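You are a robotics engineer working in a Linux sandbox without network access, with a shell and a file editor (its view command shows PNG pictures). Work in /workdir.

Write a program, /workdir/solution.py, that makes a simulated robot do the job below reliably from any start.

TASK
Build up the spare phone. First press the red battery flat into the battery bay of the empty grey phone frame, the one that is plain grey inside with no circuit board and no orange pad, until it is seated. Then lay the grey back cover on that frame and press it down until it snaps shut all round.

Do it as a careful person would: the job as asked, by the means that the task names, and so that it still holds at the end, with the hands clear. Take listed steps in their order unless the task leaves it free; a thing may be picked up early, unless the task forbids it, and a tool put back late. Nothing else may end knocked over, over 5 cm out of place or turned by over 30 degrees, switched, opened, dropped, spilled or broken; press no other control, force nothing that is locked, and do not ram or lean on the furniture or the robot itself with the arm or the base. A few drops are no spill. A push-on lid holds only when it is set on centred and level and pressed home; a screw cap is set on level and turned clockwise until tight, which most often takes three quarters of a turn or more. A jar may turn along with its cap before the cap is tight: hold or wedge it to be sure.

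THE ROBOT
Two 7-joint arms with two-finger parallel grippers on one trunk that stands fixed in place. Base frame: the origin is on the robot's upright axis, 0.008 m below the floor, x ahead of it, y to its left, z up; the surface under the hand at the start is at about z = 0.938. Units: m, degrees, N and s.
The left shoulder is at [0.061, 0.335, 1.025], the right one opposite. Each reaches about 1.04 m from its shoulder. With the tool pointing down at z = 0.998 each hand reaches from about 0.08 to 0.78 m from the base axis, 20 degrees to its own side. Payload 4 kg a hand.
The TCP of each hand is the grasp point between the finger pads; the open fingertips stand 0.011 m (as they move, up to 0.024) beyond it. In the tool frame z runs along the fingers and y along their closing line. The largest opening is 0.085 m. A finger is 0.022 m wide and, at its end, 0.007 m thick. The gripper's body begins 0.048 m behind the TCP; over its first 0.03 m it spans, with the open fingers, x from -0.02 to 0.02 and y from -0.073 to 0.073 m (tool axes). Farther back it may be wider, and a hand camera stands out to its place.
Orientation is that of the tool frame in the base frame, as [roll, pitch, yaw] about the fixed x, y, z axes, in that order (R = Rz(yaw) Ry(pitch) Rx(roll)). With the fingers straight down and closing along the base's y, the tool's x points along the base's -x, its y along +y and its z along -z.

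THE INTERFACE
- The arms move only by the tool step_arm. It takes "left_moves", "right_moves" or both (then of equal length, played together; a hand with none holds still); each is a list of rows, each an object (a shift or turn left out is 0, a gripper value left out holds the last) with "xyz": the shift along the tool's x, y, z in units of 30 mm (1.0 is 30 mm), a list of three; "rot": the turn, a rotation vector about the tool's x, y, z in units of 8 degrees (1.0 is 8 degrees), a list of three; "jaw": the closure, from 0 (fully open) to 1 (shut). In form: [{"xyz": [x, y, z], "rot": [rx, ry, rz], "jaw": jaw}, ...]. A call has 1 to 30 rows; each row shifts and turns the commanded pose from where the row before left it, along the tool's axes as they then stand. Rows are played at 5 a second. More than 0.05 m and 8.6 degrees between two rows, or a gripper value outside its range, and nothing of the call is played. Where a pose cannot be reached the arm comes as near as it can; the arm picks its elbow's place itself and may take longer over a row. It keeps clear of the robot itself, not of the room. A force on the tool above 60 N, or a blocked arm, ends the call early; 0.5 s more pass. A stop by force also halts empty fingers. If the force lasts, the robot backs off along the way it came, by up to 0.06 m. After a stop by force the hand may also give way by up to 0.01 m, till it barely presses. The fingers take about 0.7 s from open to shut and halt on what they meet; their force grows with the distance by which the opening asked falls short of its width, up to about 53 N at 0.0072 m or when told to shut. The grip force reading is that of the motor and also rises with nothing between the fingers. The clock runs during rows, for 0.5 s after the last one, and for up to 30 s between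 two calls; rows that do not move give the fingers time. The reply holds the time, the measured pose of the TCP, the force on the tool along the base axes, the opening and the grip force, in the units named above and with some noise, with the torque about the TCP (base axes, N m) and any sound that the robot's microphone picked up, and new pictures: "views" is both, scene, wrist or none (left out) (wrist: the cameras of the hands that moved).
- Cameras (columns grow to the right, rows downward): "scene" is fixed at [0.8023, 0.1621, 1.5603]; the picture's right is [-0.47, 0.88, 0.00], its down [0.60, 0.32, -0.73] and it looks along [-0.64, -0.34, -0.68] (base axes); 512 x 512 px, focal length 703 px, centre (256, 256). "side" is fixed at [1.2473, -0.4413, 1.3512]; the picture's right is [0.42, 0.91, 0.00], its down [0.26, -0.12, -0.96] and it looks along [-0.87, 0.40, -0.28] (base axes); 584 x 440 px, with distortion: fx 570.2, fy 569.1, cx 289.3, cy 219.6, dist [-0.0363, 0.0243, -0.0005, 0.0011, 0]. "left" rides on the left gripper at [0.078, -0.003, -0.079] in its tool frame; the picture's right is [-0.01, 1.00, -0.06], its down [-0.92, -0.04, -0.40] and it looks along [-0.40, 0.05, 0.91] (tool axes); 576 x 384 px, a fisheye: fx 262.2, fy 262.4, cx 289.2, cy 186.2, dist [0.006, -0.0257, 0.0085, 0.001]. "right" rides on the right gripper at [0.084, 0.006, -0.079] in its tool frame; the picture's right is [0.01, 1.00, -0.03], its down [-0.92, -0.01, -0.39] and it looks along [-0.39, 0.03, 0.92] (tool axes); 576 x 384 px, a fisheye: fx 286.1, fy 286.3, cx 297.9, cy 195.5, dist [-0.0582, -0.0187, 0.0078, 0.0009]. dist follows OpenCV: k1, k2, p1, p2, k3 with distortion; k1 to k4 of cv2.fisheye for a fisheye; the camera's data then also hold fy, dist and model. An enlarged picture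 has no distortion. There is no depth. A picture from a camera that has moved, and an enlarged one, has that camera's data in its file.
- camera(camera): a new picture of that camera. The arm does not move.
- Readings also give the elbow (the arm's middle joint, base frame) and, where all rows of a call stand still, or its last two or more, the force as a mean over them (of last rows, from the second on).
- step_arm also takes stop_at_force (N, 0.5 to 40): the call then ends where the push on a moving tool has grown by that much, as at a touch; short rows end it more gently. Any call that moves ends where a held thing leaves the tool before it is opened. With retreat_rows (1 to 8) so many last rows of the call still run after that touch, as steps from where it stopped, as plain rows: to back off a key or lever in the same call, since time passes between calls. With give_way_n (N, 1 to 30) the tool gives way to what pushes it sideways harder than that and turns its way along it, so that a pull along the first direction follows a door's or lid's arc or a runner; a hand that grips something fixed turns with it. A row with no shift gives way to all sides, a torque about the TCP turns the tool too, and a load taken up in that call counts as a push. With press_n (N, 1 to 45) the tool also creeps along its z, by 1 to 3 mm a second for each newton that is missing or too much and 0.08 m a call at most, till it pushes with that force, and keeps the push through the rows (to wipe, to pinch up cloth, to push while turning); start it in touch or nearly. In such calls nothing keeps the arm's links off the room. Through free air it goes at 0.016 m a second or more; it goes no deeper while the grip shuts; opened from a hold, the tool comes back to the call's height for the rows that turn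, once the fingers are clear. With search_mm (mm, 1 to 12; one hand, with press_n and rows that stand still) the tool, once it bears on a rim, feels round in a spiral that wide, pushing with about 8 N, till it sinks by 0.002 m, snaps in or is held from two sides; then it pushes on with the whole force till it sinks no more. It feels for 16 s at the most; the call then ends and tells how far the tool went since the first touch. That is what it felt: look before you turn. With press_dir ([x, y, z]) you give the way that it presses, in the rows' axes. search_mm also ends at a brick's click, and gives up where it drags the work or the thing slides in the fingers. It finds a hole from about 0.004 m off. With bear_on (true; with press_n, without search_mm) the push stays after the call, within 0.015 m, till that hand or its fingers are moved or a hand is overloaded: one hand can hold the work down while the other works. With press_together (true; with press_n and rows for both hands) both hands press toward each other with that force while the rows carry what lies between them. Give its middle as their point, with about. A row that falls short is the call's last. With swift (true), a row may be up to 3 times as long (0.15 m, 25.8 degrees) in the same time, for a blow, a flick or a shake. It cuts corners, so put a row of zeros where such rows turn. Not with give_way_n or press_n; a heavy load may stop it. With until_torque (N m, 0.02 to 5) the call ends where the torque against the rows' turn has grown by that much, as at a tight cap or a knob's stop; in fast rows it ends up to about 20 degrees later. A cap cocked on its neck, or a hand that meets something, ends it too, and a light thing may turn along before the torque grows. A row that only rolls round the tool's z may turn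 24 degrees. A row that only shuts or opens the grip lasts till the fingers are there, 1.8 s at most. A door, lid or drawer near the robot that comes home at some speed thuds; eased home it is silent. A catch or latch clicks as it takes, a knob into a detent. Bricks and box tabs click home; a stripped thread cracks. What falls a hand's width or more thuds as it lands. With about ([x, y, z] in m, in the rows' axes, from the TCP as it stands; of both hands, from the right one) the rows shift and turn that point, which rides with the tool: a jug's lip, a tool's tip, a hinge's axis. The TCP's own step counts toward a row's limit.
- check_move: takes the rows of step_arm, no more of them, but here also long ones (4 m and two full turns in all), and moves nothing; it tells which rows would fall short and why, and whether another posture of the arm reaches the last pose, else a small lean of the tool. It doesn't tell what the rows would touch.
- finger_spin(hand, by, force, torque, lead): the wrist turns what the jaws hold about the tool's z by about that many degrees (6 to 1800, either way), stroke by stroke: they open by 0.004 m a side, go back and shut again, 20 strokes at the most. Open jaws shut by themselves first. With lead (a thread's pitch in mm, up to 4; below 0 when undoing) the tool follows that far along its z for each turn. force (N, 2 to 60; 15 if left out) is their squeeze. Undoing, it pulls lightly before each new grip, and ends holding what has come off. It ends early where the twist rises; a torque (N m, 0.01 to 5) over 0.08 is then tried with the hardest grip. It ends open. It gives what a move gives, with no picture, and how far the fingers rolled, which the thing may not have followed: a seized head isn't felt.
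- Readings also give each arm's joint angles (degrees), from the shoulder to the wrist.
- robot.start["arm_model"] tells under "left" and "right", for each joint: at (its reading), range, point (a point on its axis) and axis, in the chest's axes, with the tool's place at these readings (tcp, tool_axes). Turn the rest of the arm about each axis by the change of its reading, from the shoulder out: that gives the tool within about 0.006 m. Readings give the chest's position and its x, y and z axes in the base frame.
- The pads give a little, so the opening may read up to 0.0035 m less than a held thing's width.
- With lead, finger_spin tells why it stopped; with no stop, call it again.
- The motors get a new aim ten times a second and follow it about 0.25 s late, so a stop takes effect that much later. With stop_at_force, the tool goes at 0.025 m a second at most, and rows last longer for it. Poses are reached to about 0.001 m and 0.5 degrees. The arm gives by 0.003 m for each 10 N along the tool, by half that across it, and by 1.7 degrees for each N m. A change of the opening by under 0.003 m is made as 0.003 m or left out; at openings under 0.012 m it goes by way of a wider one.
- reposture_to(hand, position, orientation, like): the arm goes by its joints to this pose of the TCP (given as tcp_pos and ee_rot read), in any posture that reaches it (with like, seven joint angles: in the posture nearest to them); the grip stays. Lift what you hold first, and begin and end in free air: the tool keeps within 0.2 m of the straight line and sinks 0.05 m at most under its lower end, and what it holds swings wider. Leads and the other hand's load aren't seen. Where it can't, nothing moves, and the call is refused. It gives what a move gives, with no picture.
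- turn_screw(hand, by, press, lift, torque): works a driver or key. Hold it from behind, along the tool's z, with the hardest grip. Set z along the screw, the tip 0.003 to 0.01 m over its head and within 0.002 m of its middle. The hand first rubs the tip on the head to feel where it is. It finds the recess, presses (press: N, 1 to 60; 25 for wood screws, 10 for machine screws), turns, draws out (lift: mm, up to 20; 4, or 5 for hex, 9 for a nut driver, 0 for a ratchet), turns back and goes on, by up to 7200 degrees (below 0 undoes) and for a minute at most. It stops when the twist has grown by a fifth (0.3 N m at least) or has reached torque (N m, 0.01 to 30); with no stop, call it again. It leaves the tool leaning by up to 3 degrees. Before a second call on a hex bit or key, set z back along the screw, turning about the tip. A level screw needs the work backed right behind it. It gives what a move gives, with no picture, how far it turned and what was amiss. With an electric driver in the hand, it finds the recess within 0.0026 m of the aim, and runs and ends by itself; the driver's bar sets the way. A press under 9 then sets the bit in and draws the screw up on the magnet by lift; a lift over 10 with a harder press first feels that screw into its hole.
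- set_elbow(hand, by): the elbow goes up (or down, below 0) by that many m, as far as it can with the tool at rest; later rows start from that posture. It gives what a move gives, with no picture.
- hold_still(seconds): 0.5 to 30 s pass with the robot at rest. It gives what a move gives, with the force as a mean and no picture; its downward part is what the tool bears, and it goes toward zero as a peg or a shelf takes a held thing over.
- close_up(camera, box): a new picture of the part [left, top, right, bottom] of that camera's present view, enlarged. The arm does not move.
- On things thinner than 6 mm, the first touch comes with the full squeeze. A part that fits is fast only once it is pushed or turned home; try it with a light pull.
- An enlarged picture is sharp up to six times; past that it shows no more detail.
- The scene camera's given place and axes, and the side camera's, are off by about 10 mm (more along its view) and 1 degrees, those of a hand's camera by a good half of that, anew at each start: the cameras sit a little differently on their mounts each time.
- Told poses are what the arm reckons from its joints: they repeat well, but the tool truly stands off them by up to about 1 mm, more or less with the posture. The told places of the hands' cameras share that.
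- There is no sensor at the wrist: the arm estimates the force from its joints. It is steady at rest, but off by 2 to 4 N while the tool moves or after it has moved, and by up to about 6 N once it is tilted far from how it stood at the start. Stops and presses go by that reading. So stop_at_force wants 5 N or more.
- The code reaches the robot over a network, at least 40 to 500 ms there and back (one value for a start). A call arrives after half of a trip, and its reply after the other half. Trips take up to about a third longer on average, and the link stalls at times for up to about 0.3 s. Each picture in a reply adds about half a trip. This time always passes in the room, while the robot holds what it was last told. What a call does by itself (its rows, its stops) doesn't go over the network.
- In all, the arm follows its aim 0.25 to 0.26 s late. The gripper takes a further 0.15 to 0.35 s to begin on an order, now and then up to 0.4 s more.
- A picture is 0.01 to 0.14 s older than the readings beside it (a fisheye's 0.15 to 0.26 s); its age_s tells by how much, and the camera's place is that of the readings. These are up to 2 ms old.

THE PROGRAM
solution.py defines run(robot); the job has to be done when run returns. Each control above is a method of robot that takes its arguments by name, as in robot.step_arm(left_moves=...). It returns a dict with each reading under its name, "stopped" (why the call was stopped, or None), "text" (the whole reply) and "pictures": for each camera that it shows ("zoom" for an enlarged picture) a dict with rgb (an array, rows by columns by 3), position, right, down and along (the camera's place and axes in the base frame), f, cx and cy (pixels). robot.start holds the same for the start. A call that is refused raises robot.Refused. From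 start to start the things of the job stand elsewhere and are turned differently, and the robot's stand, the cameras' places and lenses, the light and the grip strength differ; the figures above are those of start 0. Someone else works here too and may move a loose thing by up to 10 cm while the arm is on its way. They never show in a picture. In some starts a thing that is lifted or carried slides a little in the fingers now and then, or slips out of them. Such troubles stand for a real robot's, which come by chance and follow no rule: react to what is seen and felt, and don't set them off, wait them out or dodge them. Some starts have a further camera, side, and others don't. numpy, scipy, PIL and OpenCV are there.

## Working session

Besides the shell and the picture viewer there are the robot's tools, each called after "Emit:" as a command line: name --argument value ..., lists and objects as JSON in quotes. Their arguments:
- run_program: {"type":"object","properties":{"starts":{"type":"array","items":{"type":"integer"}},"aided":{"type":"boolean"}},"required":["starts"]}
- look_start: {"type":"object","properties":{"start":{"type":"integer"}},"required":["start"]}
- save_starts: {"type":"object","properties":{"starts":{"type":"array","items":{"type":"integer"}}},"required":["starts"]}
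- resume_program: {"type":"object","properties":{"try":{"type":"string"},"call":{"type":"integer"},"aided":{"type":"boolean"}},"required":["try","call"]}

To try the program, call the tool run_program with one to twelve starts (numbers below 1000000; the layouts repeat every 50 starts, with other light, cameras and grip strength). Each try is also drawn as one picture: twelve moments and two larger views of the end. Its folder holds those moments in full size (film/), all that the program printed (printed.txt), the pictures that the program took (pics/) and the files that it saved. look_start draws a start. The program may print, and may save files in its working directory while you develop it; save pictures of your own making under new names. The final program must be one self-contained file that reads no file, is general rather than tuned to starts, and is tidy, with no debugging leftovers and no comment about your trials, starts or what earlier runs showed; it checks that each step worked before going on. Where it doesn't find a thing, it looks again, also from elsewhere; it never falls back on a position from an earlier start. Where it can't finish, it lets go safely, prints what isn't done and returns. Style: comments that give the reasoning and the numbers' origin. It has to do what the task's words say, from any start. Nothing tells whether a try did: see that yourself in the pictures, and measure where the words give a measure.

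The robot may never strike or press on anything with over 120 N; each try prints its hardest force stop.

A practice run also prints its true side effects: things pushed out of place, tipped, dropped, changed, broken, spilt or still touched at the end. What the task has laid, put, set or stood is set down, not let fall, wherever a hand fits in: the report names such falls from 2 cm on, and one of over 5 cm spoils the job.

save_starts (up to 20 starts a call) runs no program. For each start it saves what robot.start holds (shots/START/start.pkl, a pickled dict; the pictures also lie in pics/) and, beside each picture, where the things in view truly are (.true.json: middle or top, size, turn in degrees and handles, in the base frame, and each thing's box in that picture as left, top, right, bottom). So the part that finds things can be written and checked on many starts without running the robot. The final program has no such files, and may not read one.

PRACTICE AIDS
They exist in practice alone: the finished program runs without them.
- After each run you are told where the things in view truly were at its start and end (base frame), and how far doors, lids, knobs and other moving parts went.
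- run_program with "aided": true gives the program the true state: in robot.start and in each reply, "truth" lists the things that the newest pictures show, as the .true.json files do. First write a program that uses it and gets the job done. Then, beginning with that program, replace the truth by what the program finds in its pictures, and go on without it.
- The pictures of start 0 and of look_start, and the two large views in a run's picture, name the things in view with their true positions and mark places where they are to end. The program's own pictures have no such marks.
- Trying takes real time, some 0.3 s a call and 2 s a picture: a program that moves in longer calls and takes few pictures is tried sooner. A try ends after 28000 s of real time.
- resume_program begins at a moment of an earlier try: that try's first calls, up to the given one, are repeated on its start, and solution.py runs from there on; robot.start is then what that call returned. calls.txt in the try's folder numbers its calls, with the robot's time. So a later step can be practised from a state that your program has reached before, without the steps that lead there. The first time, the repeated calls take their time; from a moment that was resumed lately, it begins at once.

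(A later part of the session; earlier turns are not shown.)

```bash
cd /workdir && ls && cat build.sh && wc -l src/*.py && cat src/a_vision.py
```

```text
__pycache__
ba0.py
ba1.pkl
ba1.py
ba2.py
ba3.py
build.sh
dat.py
fr.py
lg.py
lib0.py
mont.py
mounts.pkl
off.py
pics
runs
shots
solution.py
src
start0
t1.pkl
t1.py
t10.py
t11.py
t12.py
t13.py
t14.py
t15.py
t16.py
t17.py
t18.py
t19.py
t2.py
t20.py
t21.py
t3.py
t4.py
t5.py
t6.py
t7.py
t8.py
t9.py
tt.py
cd /workdir; cat src/a_vision.py src/b_hand.py src/c_job.py $@ > solution.py; python3 -m py_compile solution.py
  465 src/a_vision.py
  179 src/b_hand.py
  438 src/c_job.py
   23 src/e_search.py
   21 src/e_slip.py
   17 src/e_tol.py
   42 src/x_collect.py
   92 src/x_debug.py
 1277 total
from collections import namedtuple

import cv2
import numpy as np
from scipy import ndimage
from scipy.optimize import least_squares
from scipy.spatial.transform import Rotation

MM = 0.001

Part = namedtuple("Part", "name width length height corner profile")
FRAME = Part("frame", 71.5 * MM, 154 * MM, 5.6 * MM, 9 * MM, ())
COVER = Part("cover", 75.5 * MM, 158 * MM, 6.8 * MM, 11 * MM,
             ((0.4 * MM, 0), (0.4 * MM, 4.8 * MM), (2.6 * MM, 6.8 * MM)))
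BATTERY = Part("battery", 61 * MM, 82 * MM, 3.6 * MM, 3 * MM, ((0, 1.5 * MM), (0.17 * MM, 3.1 * MM)))
LOGO = np.array([0.8, -45.35, 6.8]) * MM
RINGS = np.array([[x, y, 5.6] for x in (-34, 34) for y in np.linspace(-58, 60, 5)]) * MM


def pose_of(position, rotation):
    pose = np.eye(4)
    pose[:3, :3], pose[:3, 3] = rotation, position
    return pose


def shift(x=0.0, y=0.0, z=0.0):
    return pose_of([x, y, z], np.eye(3))


def turn(degrees):
    return pose_of([0, 0, 0], Rotation.from_euler("z", degrees, degrees=True).as_matrix())


def twist(six):
    """The pose given by a shift (m) and a rotation vector (rad)."""
    return pose_of(six[:3], Rotation.from_rotvec(six[3:]).as_matrix())


def lying(x, y, z, yaw):
    return shift(x, y, z) @ turn(yaw)


def yaw_of(pose):
    return float(np.degrees(np.arctan2(pose[1, 0], pose[0, 0])))


def wrap(degrees):
    return (degrees + 180.0) % 360.0 - 180.0


def distance(pose, other):
    return float(np.linalg.norm(pose[:2, 3] - other[:2, 3]))


def apply(pose, points):
    return np.asarray(points) @ pose[:3, :3].T + pose[:3, 3]


inverse = np.linalg.inv


def covers(part, pose, points, margin):
    """Which points lie within the part's footprint, widened by the margin."""
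    x, y, _ = np.moveaxis(np.abs(apply(inverse(pose), points)), -1, 0)
    return (x < part.width / 2 + margin) & (y < part.length / 2 + margin)


def tip_reach(opening):
    return float(np.interp(opening / MM, [0, 34.4, 61.2, 68.4, 76.4, 80.4, 85.2],
                           [23.8, 22.7, 18.2, 16.4, 13.8, 12.4, 10.5])) * MM


def camera_pose(picture):
    axes = np.stack([picture["right"], picture["down"], picture["along"]], axis=1)
    return pose_of(picture["position"], Rotation.from_matrix(axes).as_matrix())


def to_pixels(lens, points):
    """Pixels of points given in the camera's own axes."""
    x, y, z = np.moveaxis(points, -1, 0)
    if lens.get("model") == "fisheye":
        radius = np.maximum(np.hypot(x, y), 1e-9)
        angle = np.arctan2(radius, z)
        scale = angle * np.polyval([*lens["dist"][::-1], 1.0], angle ** 2) / radius
    else:
        scale = 1.0 / np.maximum(z, 1e-3)
    return np.stack([lens["cx"] + lens["f"] * scale * x,
                     lens["cy"] + lens.get("fy", lens["f"]) * scale * y], axis=-1)


class View:
    """One picture of a hand's camera, with where the camera and the tool stood."""

    def __init__(self, picture, hand):
        self.lens, self.hand, self.opening, self.load = picture, hand, hand.opening, hand.load
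        self.holds = hand.load and hand.load.part
        self.told = camera_pose(picture)
        self.tool = self.told @ inverse(hand.camera_in_tool)
        rgb = picture["rgb"].astype(np.float32)
        grey = rgb.mean(axis=2)
        low, high = np.percentile(grey, [70, 90])
        self.rgb = rgb / np.maximum(np.median(rgb[(grey >= low) & (grey <= high)], axis=0), 1.0)

    @property
    def camera(self):
        return self.told @ self.hand.mount

    def contrast(self, part):
        """An image that steps up from the part to what lies round it."""
        if part is BATTERY:
            return (self.rgb[..., 2] - self.rgb[..., 0]) / (self.rgb.sum(axis=2) + 0.3)
        return np.minimum(self.rgb.mean(axis=2), 1.15)

    def sample(self, image, points):
        pixels = to_pixels(self.lens, apply(inverse(self.camera), points)).astype(np.float32)
        return cv2.remap(image, pixels, None, cv2.INTER_LINEAR, borderMode=cv2.BORDER_REPLICATE)

    def shows(self, points):
        """Which points lie in the picture and not behind the hand's own fingers."""
        seen = apply(inverse(self.camera), points)
        pixels = to_pixels(self.lens, seen)
        inside = ((pixels > 2) & (pixels < np.array(self.rgb.shape[1::-1]) - 3)).all(axis=-1)
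        inside &= seen[..., 2] > 0.5 * np.linalg.norm(seen, axis=-1)
        eye = (inverse(self.tool) @ self.camera)[:3, 3]
        rays = apply(inverse(self.tool), points) - eye
        ahead = np.minimum(rays[..., 0], -1e-6)
        margin = 2 * MM if self.hand.calibrated else 7 * MM
        for face in np.linspace(-1, 1, 9) * (11 * MM + margin):
            along = (face - eye[0]) / ahead
            out = np.abs(eye[1] + along * rays[..., 1]) - self.opening / 2
            up = tip_reach(self.opening) - eye[2] - along * rays[..., 2]
            finger = (up > -margin) & (out > -margin) & (out < 12 * MM + 0.7 * up + margin)
            inside &= ~((along < 1.02) & (finger | (up > 62 * MM)))
        if self.load:
            to_load = inverse(self.tool @ self.load.in_tool)
            eye, ends = (to_load @ self.camera)[:3, 3], apply(to_load, points)
            along = (eye[2] - self.load.part.height) / (eye[2] - ends[..., 2:])
            behind = covers(self.load.part, np.eye(4), eye + along * (ends - eye), 2 * MM)
            inside &= ~(behind & (ends[..., 2] < -5 * MM))
        return inside

    def patch(self, pose, half_x, half_y, step):
        """The colours of a rectangle in the pose's plane, and where they could be seen."""
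        points = grid(pose, half_x, half_y, step)
        blur = max(0.4 * step / self.pixel_size(pose[:3, 3]), 0.8)
        return self.sample(cv2.GaussianBlur(self.rgb, (0, 0), blur), points), self.shows(points)

    def pixel_size(self, point):
        return float(np.linalg.norm(point - self.camera[:3, 3])) / self.lens["f"]


def grid(pose, half_x, half_y, step):
    """Points of a rectangle in the pose's xy plane; columns run along its x, rows along its y."""
    nx, ny = int(round(half_x / step)), int(round(half_y / step))
    y, x = np.mgrid[-ny:ny + 1, -nx:nx + 1] * step
    return apply(pose, np.stack([x, y, np.zeros_like(x)], axis=-1))


FULL_EDGE = 0.16


def find_outlines(view, part, around, radius, turns, step, count=1):
    """Rough places of the part's outline within radius of a pose, as (support, pose), best first."""
    half = radius + np.hypot(part.width, part.length) / 2 + 4 * step
    points = grid(around @ shift(z=0.7 * part.height), half, half, step)
    blur = max(0.4 * step / view.pixel_size(around[:3, 3]), 0.3)
    image = view.sample(cv2.GaussianBlur(view.contrast(part), (0, 0), blur), points)
    shown = cv2.erode(view.shows(points).astype(np.float32), np.ones((3, 3)))
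    size = image.shape[0]
    middle = size // 2
    span = int(radius / step)
    halves = np.array([part.width, part.length]) / 2 / step
    scores = []
    for angle in turns:
        warp = cv2.getRotationMatrix2D((middle, middle), float(angle), 1.0)
        turned = cv2.warpAffine(image, warp, (size, size), borderMode=cv2.BORDER_REPLICATE)
        known = cv2.warpAffine(shown, warp, (size, size))
        total = 0.0
        for axis in (0, 1):
            rise = np.roll(turned, -1, 1 - axis) - np.roll(turned, 1, 1 - axis)
            run = 2 * int(halves[1 - axis] - part.corner / step) + 1
            for sign in (-1, 1):
                support = known * np.clip(sign * rise / FULL_EDGE, 0, 1) + (1 - known) * 0.25
                side = cv2.blur(support, (1, run) if axis == 0 else (run, 1))
                centre = middle + sign * halves[axis] * np.eye(2)[axis]
                total = total + cv2.getRectSubPix(side, (2 * span + 1,) * 2, tuple(centre)) / 4
        back = cv2.getRotationMatrix2D((span, span), -float(angle), 1.0)
        scores.append(cv2.warpAffine(total, back, total.shape))
    scores = ndimage.gaussian_filter(np.array(scores), 0.5, mode="nearest")
    best, which = scores.max(axis=0), scores.argmax(axis=0)
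    found = []
    for _ in range(count):
        row, column = np.unravel_index(best.argmax(), best.shape)
        found.append((float(best[row, column]),
                      around @ lying((column - span) * step, (row - span) * step, 0,
                                     turns[which[row, column]])))
        cv2.circle(best, (int(column), int(row)), int(0.6 * part.width / step), 0.0, -1)
    return found


def rough_places(view, part, around, radius, turns, step, height_doubt, count=1):
    """The same where the height is unsure: it is tried in steps that the outline's size can tell."""
    spacing = 2.5 * step * (view.camera[2, 3] - around[2, 3]) / part.length
    levels = int(height_doubt / spacing)
    found = [place for level in range(-levels, levels + 1) for place in
             find_outlines(view, part, around @ shift(z=level * spacing), radius, turns, step, count)]
    places = []
    for support, pose in sorted(found, key=lambda place: -place[0]):
        if support > 0.35 and all(distance(pose, other) > 20 * MM for other in places):
            places.append(pose)
    return places[:count]


def outline(part):
    """Points every 3 mm along the four straight sides, their outward normals and sides."""
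    points, normals, sides = [], [], []
    halves = (part.width / 2, part.length / 2)
    for side, (axis, sign) in enumerate([(0, -1), (0, 1), (1, -1), (1, 1)]):
        run = halves[1 - axis] - part.corner - 1 * MM
        for along in np.linspace(-run, run, int(2 * run / (3 * MM)) + 1):
            normals.append(sign * np.eye(3)[axis])
            points.append(normals[-1] * halves[axis] + along * np.eye(3)[1 - axis])
            sides.append(side)
    return np.array(points), np.array(normals), np.array(sides)


Edges = namedtuple("Edges", "points tangents rays sides weights expected")


def find_edges(view, part, pose, reach):
    """Sight rays to the part's silhouette, looked for within reach of where pose puts it."""
    feet, normals, sides = outline(part)
    tangents = np.cross([0, 0, 1.0], normals)
    eye = (inverse(pose) @ view.camera)[:3, 3]
    levels = np.array([feet - inset * normals + [0, 0, z] for inset, z in part.profile])
    slants = ((levels - eye) * normals).sum(axis=2) / (eye[2] - levels[..., 2])
    slants[0, slants[0] > -0.2] = -1
    points = levels[slants.argmax(axis=0), np.arange(len(feet))]

    step = view.pixel_size(pose[:3, 3]) / 3
    offsets = np.arange(-int(reach / step) - 6, int(reach / step) + 7) * step
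    across = points[:, None] + offsets[:, None] * normals[:, None]
    image = view.contrast(part)
    profiles = np.mean([view.sample(image, apply(pose, across + along * tangents[:, None]))
                        for along in np.linspace(-2, 2, 11) * MM], axis=0)
    rise = strength = 10 * ndimage.gaussian_filter1d(profiles, 2.5, axis=1, order=1, mode="nearest")
    shown = view.shows(apply(pose, points))
    expected, weights = shown.copy(), np.ones(len(points))
    if part is COVER:
        strength = rise * 0.7 / (profiles + 0.1)
        expected &= view.sample(image, apply(pose, points + 4 * MM * normals)[None])[0] > 0.55
        weights[slants.max(axis=0) < 0.25] = 0.5 if view.holds is part else 0.15
    keep, hits = [], []
    for i in np.flatnonzero(shown):
        before, here, after, clear = rise[i, 5:-7], rise[i, 6:-6], rise[i, 7:-5], strength[i, 6:-6]
        peaks = np.flatnonzero((here > before) & (here >= after)
                               & (clear > max(0.4 * FULL_EDGE, 0.5 * clear.max())))
        if len(peaks):
            j = peaks[-1]
            fine = 0.5 * (before[j] - after[j]) / (before[j] - 2 * here[j] + after[j])
            keep.append(i)
            hits.append(points[i] + (offsets[6 + j] + fine * step) * normals[i])
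    rays = apply(inverse(view.camera) @ pose, np.reshape(hits, (-1, 3)))
    expected[keep] = True
    return Edges(points[keep], tangents[keep], rays, sides[keep], weights[keep], int(expected.sum()))


def find_rings(view, pose, reach):
    """Sight rays to the frame's brass rings; each counts as two edges that cross at its middle."""
    step, size, border = 0.15 * MM, 6.0, 20
    yellow = view.rgb[..., 1] - view.rgb[..., 2]
    shown = RINGS[view.shows(apply(pose, RINGS))]
    found = []
    for ring in shown:
        around = grid(pose @ shift(*ring), *[reach + border * step] * 2, step)
        patch, inner = view.sample(yellow, around), np.s_[border:-border, border:-border]
        xx, yy, xy = (size ** 2 * ndimage.gaussian_filter(patch, size, order, mode="nearest")[inner]
                      for order in ((0, 2), (2, 0), (1, 1)))
        spot, around = (xx * yy - xy ** 2) * (xx < 0), around[inner]
        peak = np.unravel_index(spot.argmax(), spot.shape)
        if spot[peak] > 0.006 ** 2 and 0 < min(peak) and max(peak) < len(spot) - 1:
            cap = np.maximum(spot - 0.7 * spot[peak], 0) * (np.linalg.norm(around - around[peak], axis=2) < MM)
            found += [(ring, np.tensordot(cap, around) / cap.sum())] * 2
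    points, hits = np.reshape(found, (-1, 2, 3)).swapaxes(0, 1)
    return Edges(points, np.tile(np.eye(3)[:2], (len(points) // 2, 1)), apply(inverse(view.camera), hits),
                 (points[:, 0] > 0).astype(int), np.ones(len(points)), 2 * len(shown))


def find_logo(view, pose):
    """How clearly the cover's logo shows within 8 mm of where it belongs, and its middle."""
    points = grid(pose @ shift(*LOGO), 20 * MM, 15 * MM, 0.25 * MM)
    grey = cv2.GaussianBlur(view.sample(view.rgb.mean(axis=2), points), (0, 0), 0.7)
    strokes = cv2.morphologyEx(grey, cv2.MORPH_TOPHAT, np.ones((1, 9))) * view.shows(points)
    line = cv2.blur(strokes, (29, 15))
    alone = line - np.maximum(np.roll(line, 22, axis=0), np.roll(line, -22, axis=0))
    whole = np.min([np.roll(alone, third, axis=1) for third in (-27, 0, 27)], axis=0)[28:-28, 44:-44]
    row, column = np.add(np.unravel_index(whole.argmax(), whole.shape), (28, 44))
    box = np.s_[row - 14:row + 15, max(column - 60, 0):column + 61]
    ink = np.maximum(strokes[box] - whole.max(), 1e-9)
    return float(whole.max()) / 0.025, np.tensordot(ink, points[box]) / ink.sum()


def find_marks(view, part, pose, reach):
    """All that the part is measured by: the frame's rings, else the outline, and the cover's logo."""
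    if part is FRAME:
        return find_rings(view, pose, reach + MM)
    edges = find_edges(view, part, pose, reach)
    clarity, middle = find_logo(view, pose) if part is COVER else (0, None)
    if clarity < 1:
        return edges
    logo = ([LOGO] * 20, np.tile(np.eye(3)[:2], (10, 1)), [apply(inverse(view.camera), middle)] * 20,
            [4] * 20, [0.2] * 20)
    return Edges(*map(np.concatenate, zip(edges, logo)), edges.expected + 20)


def misses(edges, part_in_camera):
    """By how much (m) each sight ray passes the edge that it belongs to."""
    square = np.cross(edges.rays, edges.tangents @ part_in_camera[:3, :3].T)
    square /= np.linalg.norm(square, axis=1, keepdims=True)
    return (apply(part_in_camera, edges.points) * square).sum(axis=1)


def softened(residuals):
    """Residuals whose squares sum to the Cauchy loss, so that stray edges count for little."""
    return np.sign(residuals) * np.sqrt(np.log1p(residuals ** 2))


Fit = namedtuple("Fit", "pose support edges view")


def fit_part(view, part, guess, doubt, reach):
    doubt = np.append(np.multiply(doubt[:3], MM), np.radians(doubt[3:]))
    seen, change = inverse(view.camera) @ guess, np.zeros(6)
    for within in (reach, max(reach / 2, 1.2 * MM), 0.8 * MM):
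        pose = guess @ twist(change * doubt)
        edges = find_marks(view, part, pose, within)
        if len(edges.points) < 8:
            return Fit(guess, 0.0, edges, view)
        worth = np.sqrt(30 / len(edges.points))

        def residuals(x):
            miss = misses(edges, seen @ twist(x * doubt))
            return np.append(worth * softened(miss * edges.weights / (within / 5)), x)

        change = least_squares(residuals, change, method="lm", max_nfev=300).x
    good = np.abs(misses(edges, seen @ twist(change * doubt))) * edges.weights < 0.3 * MM
    per_side = np.bincount(edges.sides[good], minlength=4)
    if part is FRAME:
        pinned = good.sum() >= 9
    else:
        pinned = per_side[:2].max() >= 8 and per_side[2:].max() >= 6 and (per_side >= 4).sum() >= 3
    return Fit(guess @ twist(change * doubt), pinned * good.sum() / max(edges.expected, 1), edges, view)


def top_end_sign(view, part, pose):
    """How clearly the part shows the marks that it has if its top end is the pose's +y end."""
    if part is BATTERY:
        rgb, shown = view.patch(pose @ shift(0, 38 * MM, part.height), 25 * MM, 1 * MM, 1 * MM)
        yellow = (rgb[..., 1] - rgb[..., 2]) / (rgb[..., 1] + 0.15)
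        return float((yellow * shown).sum() / (shown.sum() + 10)) / 0.1
    if part is COVER:
        clarity, middle = find_logo(view, pose)
        return clarity * (np.linalg.norm(middle - apply(pose, LOGO)) < 3.5 * MM)
    for y in (24.5 * MM, -63 * MM):
        rgb, shown = view.patch(pose @ shift(0, y, 4.5 * MM), 26 * MM, 4 * MM, 0.5 * MM)
        grey = np.log(rgb.mean(axis=2) + 0.1)[:, shown.all(axis=0)]
        if grey.shape[1] > 30 and np.mean(rgb[..., 0] > 1.25 * rgb[..., 2]) < 0.55:
            return float(np.abs(np.median(grey[2:] - grey[:-2], axis=1)).max()) / 0.1
    return 0.0


def foreign_share(view, part, pose):
    """The share of a phone-sized outline that is not the plain grey of the spare parts."""
    rgb, shown = view.patch(pose @ shift(z=4 * MM), 30 * MM, 70 * MM, 1 * MM)
    red, green, blue = np.moveaxis(rgb, -1, 0)
    orange = (green - blue) / (green + 0.15) > 0.15
    orange[80:] = False
    foreign = orange | ((green - red) / (green + 0.15) > 0.15) | ((blue - red) / (blue + 0.15) > 0.25)
    if part is COVER:
        foreign |= (red - green) / (red + 0.15) > 0.25
    return float((foreign & shown).sum() + 1) / (shown.sum() + 1)


def hole_detail(view, pose):
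    rgb, shown = view.patch(pose @ shift(-25 * MM, 53.5 * MM, COVER.height), 3.5 * MM, 9 * MM, 0.5 * MM)
    grey = np.log(rgb.mean(axis=2) + 0.1)
    return float(np.std(grey - cv2.GaussianBlur(grey, (0, 0), 3))) if shown.all() else np.inf


def recognise(view, part, guess, doubt):
    """The part's fit near the guess, with its top end the right way round; None if it isn't there."""
    if view is None:
        return None
    fit = fit_part(view, part, guess, doubt, 2.5 * MM)
    if fit.support < 0.9:
        for rough in rough_places(view, part, guess, 18 * MM, np.arange(-9, 10, 1.5), 1.5 * MM,
                                  2 * doubt[2] * MM):
            fit = max([fit] + [fit_part(view, part, rough, doubt, reach * MM) for reach in (2.5, 5)],
                      key=lambda fit: fit.support)
    if fit.support < 0.55:
        return None
    signs = [top_end_sign(view, part, fit.pose @ turn(angle)) for angle in (0, 180)]
    if signs[1] > max(signs[0], 1.0):
        fit = fit_part(view, part, fit.pose @ turn(180), doubt, 2.5 * MM)
    if max(signs) < max(1.0, 1.5 * min(signs)):
        return None
    if part is not BATTERY and foreign_share(view, part, fit.pose) > (0.025 if part is FRAME else 0.2):
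        return None
    return fit


def solve_mount(fits, table):
    """The camera's true place on its bracket, from fits of one part that lies still on the table."""
    doubt = np.array([10 * MM] * 3 + [np.radians(1.0)] * 3)
    first = fits[0].pose

    def state(x):
        return twist(x[:6] * doubt), lying(*first[:2, 3] + x[6:8] * 10 * MM, table, yaw_of(first) + x[8])

    def all_misses(x):
        mount, pose = state(x)
        return [misses(fit.edges, inverse(fit.view.told @ mount) @ pose) * fit.edges.weights
                for fit in fits]

    x = np.zeros(9)
    for scale in (5 * MM, 0.25 * MM):
        x = least_squares(lambda x: np.append(softened(np.concatenate(all_misses(x)) / scale), x[:6]),
                          x, method="lm").x
    return *state(x), max(np.median(np.abs(miss)) for miss in all_misses(x))


def clutter(view, pose, half_x, half_y, step):
    """Where a rectangle on the table shows anything but bare table, and where it was seen at all."""
    rgb, shown = view.patch(pose, half_x, half_y, step)
    grey, brightest = rgb.mean(axis=2), rgb.max(axis=2)
    coloured = (brightest - rgb.min(axis=2)) / (brightest + 0.15) > 0.12
    detailed = np.abs(grey - cv2.GaussianBlur(grey, (0, 0), 1.5)) > 0.035
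    return shown & ((grey < 0.4) | coloured | detailed), shown


class TableMap:
    """What is bare table and where other things stand, leaving out the three parts of the job."""

    def __init__(self, views, places, height):
        area = (lying(0.55, 0, height, 0), 0.36, 0.52, 4 * MM)
        self.points = grid(*area)
        cluttered, shown = np.any([clutter(view, *area) & (self.points[..., 1] * view.hand.side > -0.06)
                                   for view in views], axis=0)
        bare = shown & ~cluttered
        for part, place in places.items():
            cluttered &= ~covers(part, place, self.points, 20 * MM)
        regions, _ = ndimage.label(bare)
        rows, columns = np.nonzero(regions == 1 + np.bincount(regions[bare] - 1, minlength=1).argmax())
        top = np.zeros(bare.shape, np.uint8)
        if len(rows):
            cv2.fillConvexPoly(top, cv2.convexHull(np.stack([columns, rows], axis=1)), 1)
        self.bare, self.things = (top > 0) & shown & ~cluttered, (top > 0) & cluttered

    def bare_share(self, part, pose, margin):
        under = covers(part, pose, self.points, margin)
        return (self.bare & under).sum() / max(under.sum(), 1)

    def things_under(self, part, poses, margin):
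        things = self.points[self.things]
        return any(covers(part, pose, things, margin).sum() > 5 for pose in poses)
```

```bash
cd /workdir && cat src/b_hand.py && cat src/x_debug.py
```

```text
class Trouble(Exception):
    """A step did not come out as planned; the job looks again and takes it up from there."""


class Displaced(Trouble):
    """The part is not in the fingers but lies somewhere close to the hand."""


class Slipped(Displaced):
    """The part has slipped out of the fingers, which is bad luck and no sign of a wrong plan."""


WIDE_OPEN = 85.2 * MM
ROW_SHIFT, ROW_TURN, MOST_ROWS = 30 * MM, 8.0, 30
SETTLE = [{}, {}]
TOUCH_FORCE = 7.0
STIFFNESS = 1.6 / MM
REACH = 0.675
TABLE = 0.938

Load = namedtuple("Load", "part in_tool origin")


def down(x, y, z, yaw):
    """The tool's pose with the fingers straight down and the camera on the side towards yaw."""
    return lying(x, y, z, yaw) @ np.diag([1.0, -1.0, -1.0, 1.0])


def over(place, facing, height, opening):
    """The tool's pose with the fingertips so high above a place, closing across its width."""
    return shift(z=height) @ place @ down(0, 0, tip_reach(opening), facing)


class Hand:
    def __init__(self, robot, name):
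        self.robot, self.name = robot, name
        self.side = 1 if name == "left" else -1
        self.shoulder = np.array([0.061, 0.335 * self.side])
        self.read(robot.start)
        self.lens = robot.start["pictures"].get(name) or robot.camera(camera=name)["pictures"][name]
        self.camera_in_tool = inverse(self.pose) @ camera_pose(self.lens)
        self.mount, self.table, self.calibrated = np.eye(4), TABLE, False
        self.load, self.snaps = None, 0

    def read(self, reply):
        rotation = Rotation.from_euler("xyz", reply[f"{self.name}_ee_rot"], degrees=True)
        self.pose = pose_of(reply[f"{self.name}_tcp_pos"], rotation.as_matrix())
        self.opening = reply[f"{self.name}_gripper_width"]
        self.wrist = -self.side * reply[f"{self.name}_joint angles"][6]
        self.reply = reply

    def play(self, rows, **options):
        """Plays the rows; tells why they were cut short, or None."""
        for first in range(0, len(rows), MOST_ROWS):
            moves = {f"{self.name}_moves": rows[first:first + MOST_ROWS]}
            self.read(self.robot.step_arm(**moves, **options))
            self.snaps += any(line.startswith("heard") and ("snap" in line or "click" in line)
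                              for line in self.reply["text"].splitlines())
            if self.load and ("left the tool" in str(self.reply["stopped"]) or not self.grips(self.load.part)):
                raise Slipped(f"the {self.load.part.name} slipped out of the fingers")
            if self.reply["stopped"]:
                break
        return self.reply["stopped"]

    def bearing(self, pose):
        x, y = pose[:2, 3] - self.shoulder
        return float(np.degrees(np.arctan2(y, x)))

    def winding(self, pose):
        return wrap(yaw_of(pose) - self.bearing(pose))

    def stretch(self, pose):
        return float(np.linalg.norm(pose[:2, 3] - self.shoulder))

    def within_reach(self, pose, reach=REACH - 0.02):
        excess = max(1 - reach / self.stretch(pose), 0.0)
        return shift(*excess * (self.shoulder - pose[:2, 3])) @ pose

    def way_to(self, target, step=ROW_SHIFT):
        start = self.pose
        swing = wrap(yaw_of(target) - yaw_of(start))
        winding = self.wrist + wrap(self.winding(start) - self.wrist)
        winding += swing - self.bearing(target) + self.bearing(start)
        if abs(winding) > (195 if abs(swing) < 15 else 180):
            swing -= 360 * np.sign(winding)
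        travel = target[:3, 3] - start[:3, 3]
        lean = Rotation.from_matrix((turn(swing) @ start)[:3, :3].T @ target[:3, :3]).as_rotvec()
        degrees = abs(swing) + np.degrees(np.linalg.norm(lean))
        count = int(max(np.linalg.norm(travel) / step, degrees / ROW_TURN)) + 1
        return [pose_of(start[:3, 3] + share * travel,
                        (turn(share * swing) @ start @ twist([0, 0, 0, *(share * lean)]))[:3, :3])
                for share in np.linspace(0, 1, count + 1)]

    def rows_to(self, target, step=ROW_SHIFT):
        way, rows = self.way_to(target, step), []
        for before, after in zip(way, way[1:]):
            change = inverse(before) @ after
            spin = np.degrees(Rotation.from_matrix(change[:3, :3]).as_rotvec())
            rows.append({"xyz": (change[:3, 3] / ROW_SHIFT).tolist(), "rot": (spin / ROW_TURN).tolist()})
        return rows

    def move(self, target, opening=None, step=ROW_SHIFT):
        for _ in range(2):
            rows = self.rows_to(target, step)
            if opening is not None:
                rows[0]["jaw"] = 1 - opening / WIDE_OPEN
            stopped = self.play(rows + SETTLE)
            miss = np.linalg.norm(target[:3, 3] - self.pose[:3, 3])
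            if stopped or miss < 1.5 * MM:
                break
        if stopped or miss > 5 * MM:
            raise Trouble(f"the {self.name} hand did not get there ({stopped or 'out of reach'})")

    def rise(self, height):
        self.move(shift(z=height) @ self.pose, step=10 * MM)

    def set_opening(self, opening):
        self.play([{"jaw": 1 - opening / WIDE_OPEN}] * 3 + SETTLE)

    def grips(self, part):
        return abs(self.opening - part.width) < 1.8 * MM

    @property
    def tip_height(self):
        return self.pose[2, 3] - tip_reach(self.opening) - self.table

    def level(self, place, height=0.0):
        """The place laid level, so high above the table."""
        return lying(*place[:2, 3], self.table + height, yaw_of(place))

    def touch(self, depth):
        """Goes straight down until it meets something, and tells the fingertips' height there."""
        rows = self.rows_to(shift(z=-depth - 6 * MM) @ self.pose, 1.3 * MM)
        stopped = self.play(rows, stop_at_force=TOUCH_FORCE)
        if "force" not in str(stopped):
            raise Trouble(f"the {self.name} hand met nothing on its way down ({stopped})")
        return self.tip_height

    def push(self, force, rows=({},) * 10):
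        """Pushes straight down from a touch while the rows last, and takes the push off again."""
        self.play(list(rows), press_n=force)
        sag = max(self.reply[f"{self.name}_ft_force"][2], 0.0) / STIFFNESS
        self.play(self.rows_to(shift(z=sag + 4 * MM) @ self.pose, 10 * MM))

    def stand_by(self, x, y):
        """Goes to a high pose with the camera on the robot's side, and with the elbow straight up."""
        if self.tip_height < 30 * MM:
            self.rise(40 * MM)
        bearing = self.bearing(shift(x, y * self.side))
        target = down(x, y * self.side, TABLE + 0.265, bearing - 150 * self.side)
        joints = self.reply[f"{self.name}_joint angles"]
        if joints[1] < 0 or abs(joints[2]) > 40:
            if self.tip_height < 0.14:
                self.move(shift(z=0.15 - self.tip_height) @ self.within_reach(self.pose, 0.55))
            try:
                self.read(self.robot.reposture_to(
                    hand=self.name, position=target[:3, 3].tolist(), orientation=[180, 0, yaw_of(target)],
                    like=[-self.side * bearing, 20, 0, 52, 0, 108, 150]))
            except self.robot.Refused as refusal:
                print(f"The {self.name} arm keeps its posture: {refusal}")
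        self.move(target, WIDE_OPEN)

    def look(self):
        return View(self.robot.camera(camera=self.name)["pictures"][self.name], self)

    def zoom(self, part, pose, margin):
        """An enlarged picture of where the part should lie, or None if that is out of view."""
        points = grid(pose, part.width / 2 + margin, part.length / 2 + margin, 2 * MM).reshape(-1, 3)
        seen = apply(inverse(self.pose @ self.camera_in_tool @ self.mount), points)
        slopes = np.clip(seen[:, :2] / np.maximum(seen[:, 2:], MM), -1.5, 1.5)
        far_x, far_y = np.abs(slopes).max(axis=0)
        low, high = (np.clip(np.diag(to_pixels(self.lens, np.array([[x, far_y, 1], [far_x, y, 1]]))),
                             0, self.lens["rgb"].shape[1::-1]) for x, y in (slopes.min(axis=0), slopes.max(axis=0)))
        if min(high - low) < 16:
            return None
        reply = self.robot.close_up(camera=self.name, box=[int(v) for v in (*low, *high)])
        return View(reply["pictures"]["zoom"], self)


# ---- debug tail ----
import time as _time, pickle as _pickle
np.set_printoptions(precision=2,suppress=True,linewidth=200)
_out=open('dbg.txt','w'); _T=[0]; _LOG=[]
def _p(*a): print('%6.1f'%_T[0],*a,file=_out,flush=True)
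def tilt_of(pose): return float(np.degrees(np.arccos(min(abs(pose[2, 2]), 1.0))))
def _ps(p): return '[%.2f %.2f %.2f y%.2f t%.2f]'%(*p[:3,3]*1e3,yaw_of(p),tilt_of(p))
def _fmt(a):
    if isinstance(a,(Hand,Part)): return a.name
    if isinstance(a,Fit): return 'Fit(%.2f %s)'%(a.support,_ps(a.pose))
    if isinstance(a,View): return 'view'
    if isinstance(a,np.ndarray): return _ps(a) if a.shape==(4,4) else str(np.round(a*1e3).astype(int))
    if isinstance(a,(float,np.floating)): return '%.2f'%(a*1e3)
    if isinstance(a,(list,tuple)): return '('+' '.join(map(_fmt,a))+')'
    return '' if isinstance(a,Job) or callable(a) else str(a)
def _wrap(cls,name,pre=False):
    f=getattr(cls,name) if cls else globals()[name]
    def g(*a,**k):
        if pre: _p('>',name,*map(_fmt,a))
        r=f(*a,**k)
        if not pre: _p(name,*map(_fmt,a),'->',_fmt(r))
        return r
    setattr(cls,name,g) if cls else globals().__setitem__(name,g)
for _n in 'sight lower feel free_place rests_in_seat'.split(): _wrap(Job,_n)
for _n in 'survey call_up pick lay carry release press shove look_past_load'.split(): _wrap(Job,_n,True)
_wrap(None,'hole_detail')
_fr=finger_room
def finger_room(*a):
    r=_fr(*a)
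    if r.min()<0.021: _p('room',_fmt(r))
    return r
_AIM=[None]
_lo=Job.lower
def _lower(s,place,tol):
    _AIM[0]=s.hand.level(place)
    try: return _lo(s,place,tol)
    finally: _AIM[0]=None
Job.lower=_lower
def _err(h):
    d=inverse(_AIM[0])@h.pose@h.load.in_tool; return '%.2f %.2f %.2f yaw %.2f'%(*d[:3,3]*1e3,yaw_of(d))
_mv=Hand.move
def _move(h,*a,**k):
    _mv(h,*a,**k)
    if _AIM[0] is not None: _p('      aim err',_err(h))
Hand.move=_move
_to=Hand.touch
def _touch(h,d):
    r=_to(h,d)
    if _AIM[0] is not None: _p('      landed',_err(h))
    elif h.opening>0.005 or d>0.03: _p('touch %.2f'%(r*1e3))
    return r
Hand.touch=_touch
MOST_FAILURES=4
_sm=solve_mount
def solve_mount(f,t):
    r=_sm(f,t); _p('mount',r[0][:3,3]*1e3,np.degrees(Rotation.from_matrix(r[0][:3,:3]).as_rotvec()),_fmt(r[1:])); return r
_cl=Job.check_load
def _check_load(s):
    h=s.hand; b=h.load.in_tool; r=_cl(s); d=inverse(b)@h.load.in_tool
    _p('check_load change',d[:3,3]*1e3,np.degrees(Rotation.from_matrix(d[:3,:3]).as_rotvec())); return r
Job.check_load=_check_load
_rec=recognise
def recognise(view,part,guess,*d):
    r=_rec(view,part,guess,*d)
    if view is not None:
        h=view.hand
        _LOG.append(dict(pic=view.lens,hand=h.name,opening=view.opening,cit=h.camera_in_tool,mount=h.mount,cal=h.calibrated,load=view.load and (view.load.part.name,view.load.in_tool),part=part.name,guess=guess,doubts=d,pose=r and r.pose,t=_T[0]))
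        if not r: _p('   not recognised: log',len(_LOG)-1)
    return r
class _Robot:
    def __init__(s,r): s.r=r; s.start=r.start; s.Refused=r.Refused; s.n=0
    def __getattr__(s,name):
        def f(**k):
            r=getattr(s.r,name)(**k); s.n+=1; _T[0]=r.get('t',_T[0])
            if name not in('camera','close_up'):
                ex=[l for l in r['text'].split('\n') if not l.startswith(('left_','right_','chest','t:','left joints','right joints')) and 'as much as was asked' not in l]
                h=k.get('hand') or ('left' if 'left_moves' in k else 'right')
                if ex or 'press_n' in k or name!='step_arm': _p('   #%d'%s.n,name,k.get('press_n',''),r.get(h+'_tcp_pos'),r.get(h+'_ft_force'),r.get(h+'_gripper_width'),r.get(h+'_joint angles'),ex)
            return r
        return f
_print=print
def print(*a,**k):
    if 'file' not in k: _p('PRINT',*a)
    _print(*a,**k)
_run=run
def run(robot):
    t=_time.process_time()
    try: _run(_Robot(robot))
    finally:
        _p('cpu',_time.process_time()-t); _pickle.dump(_LOG,open('log.pkl','wb'))
```

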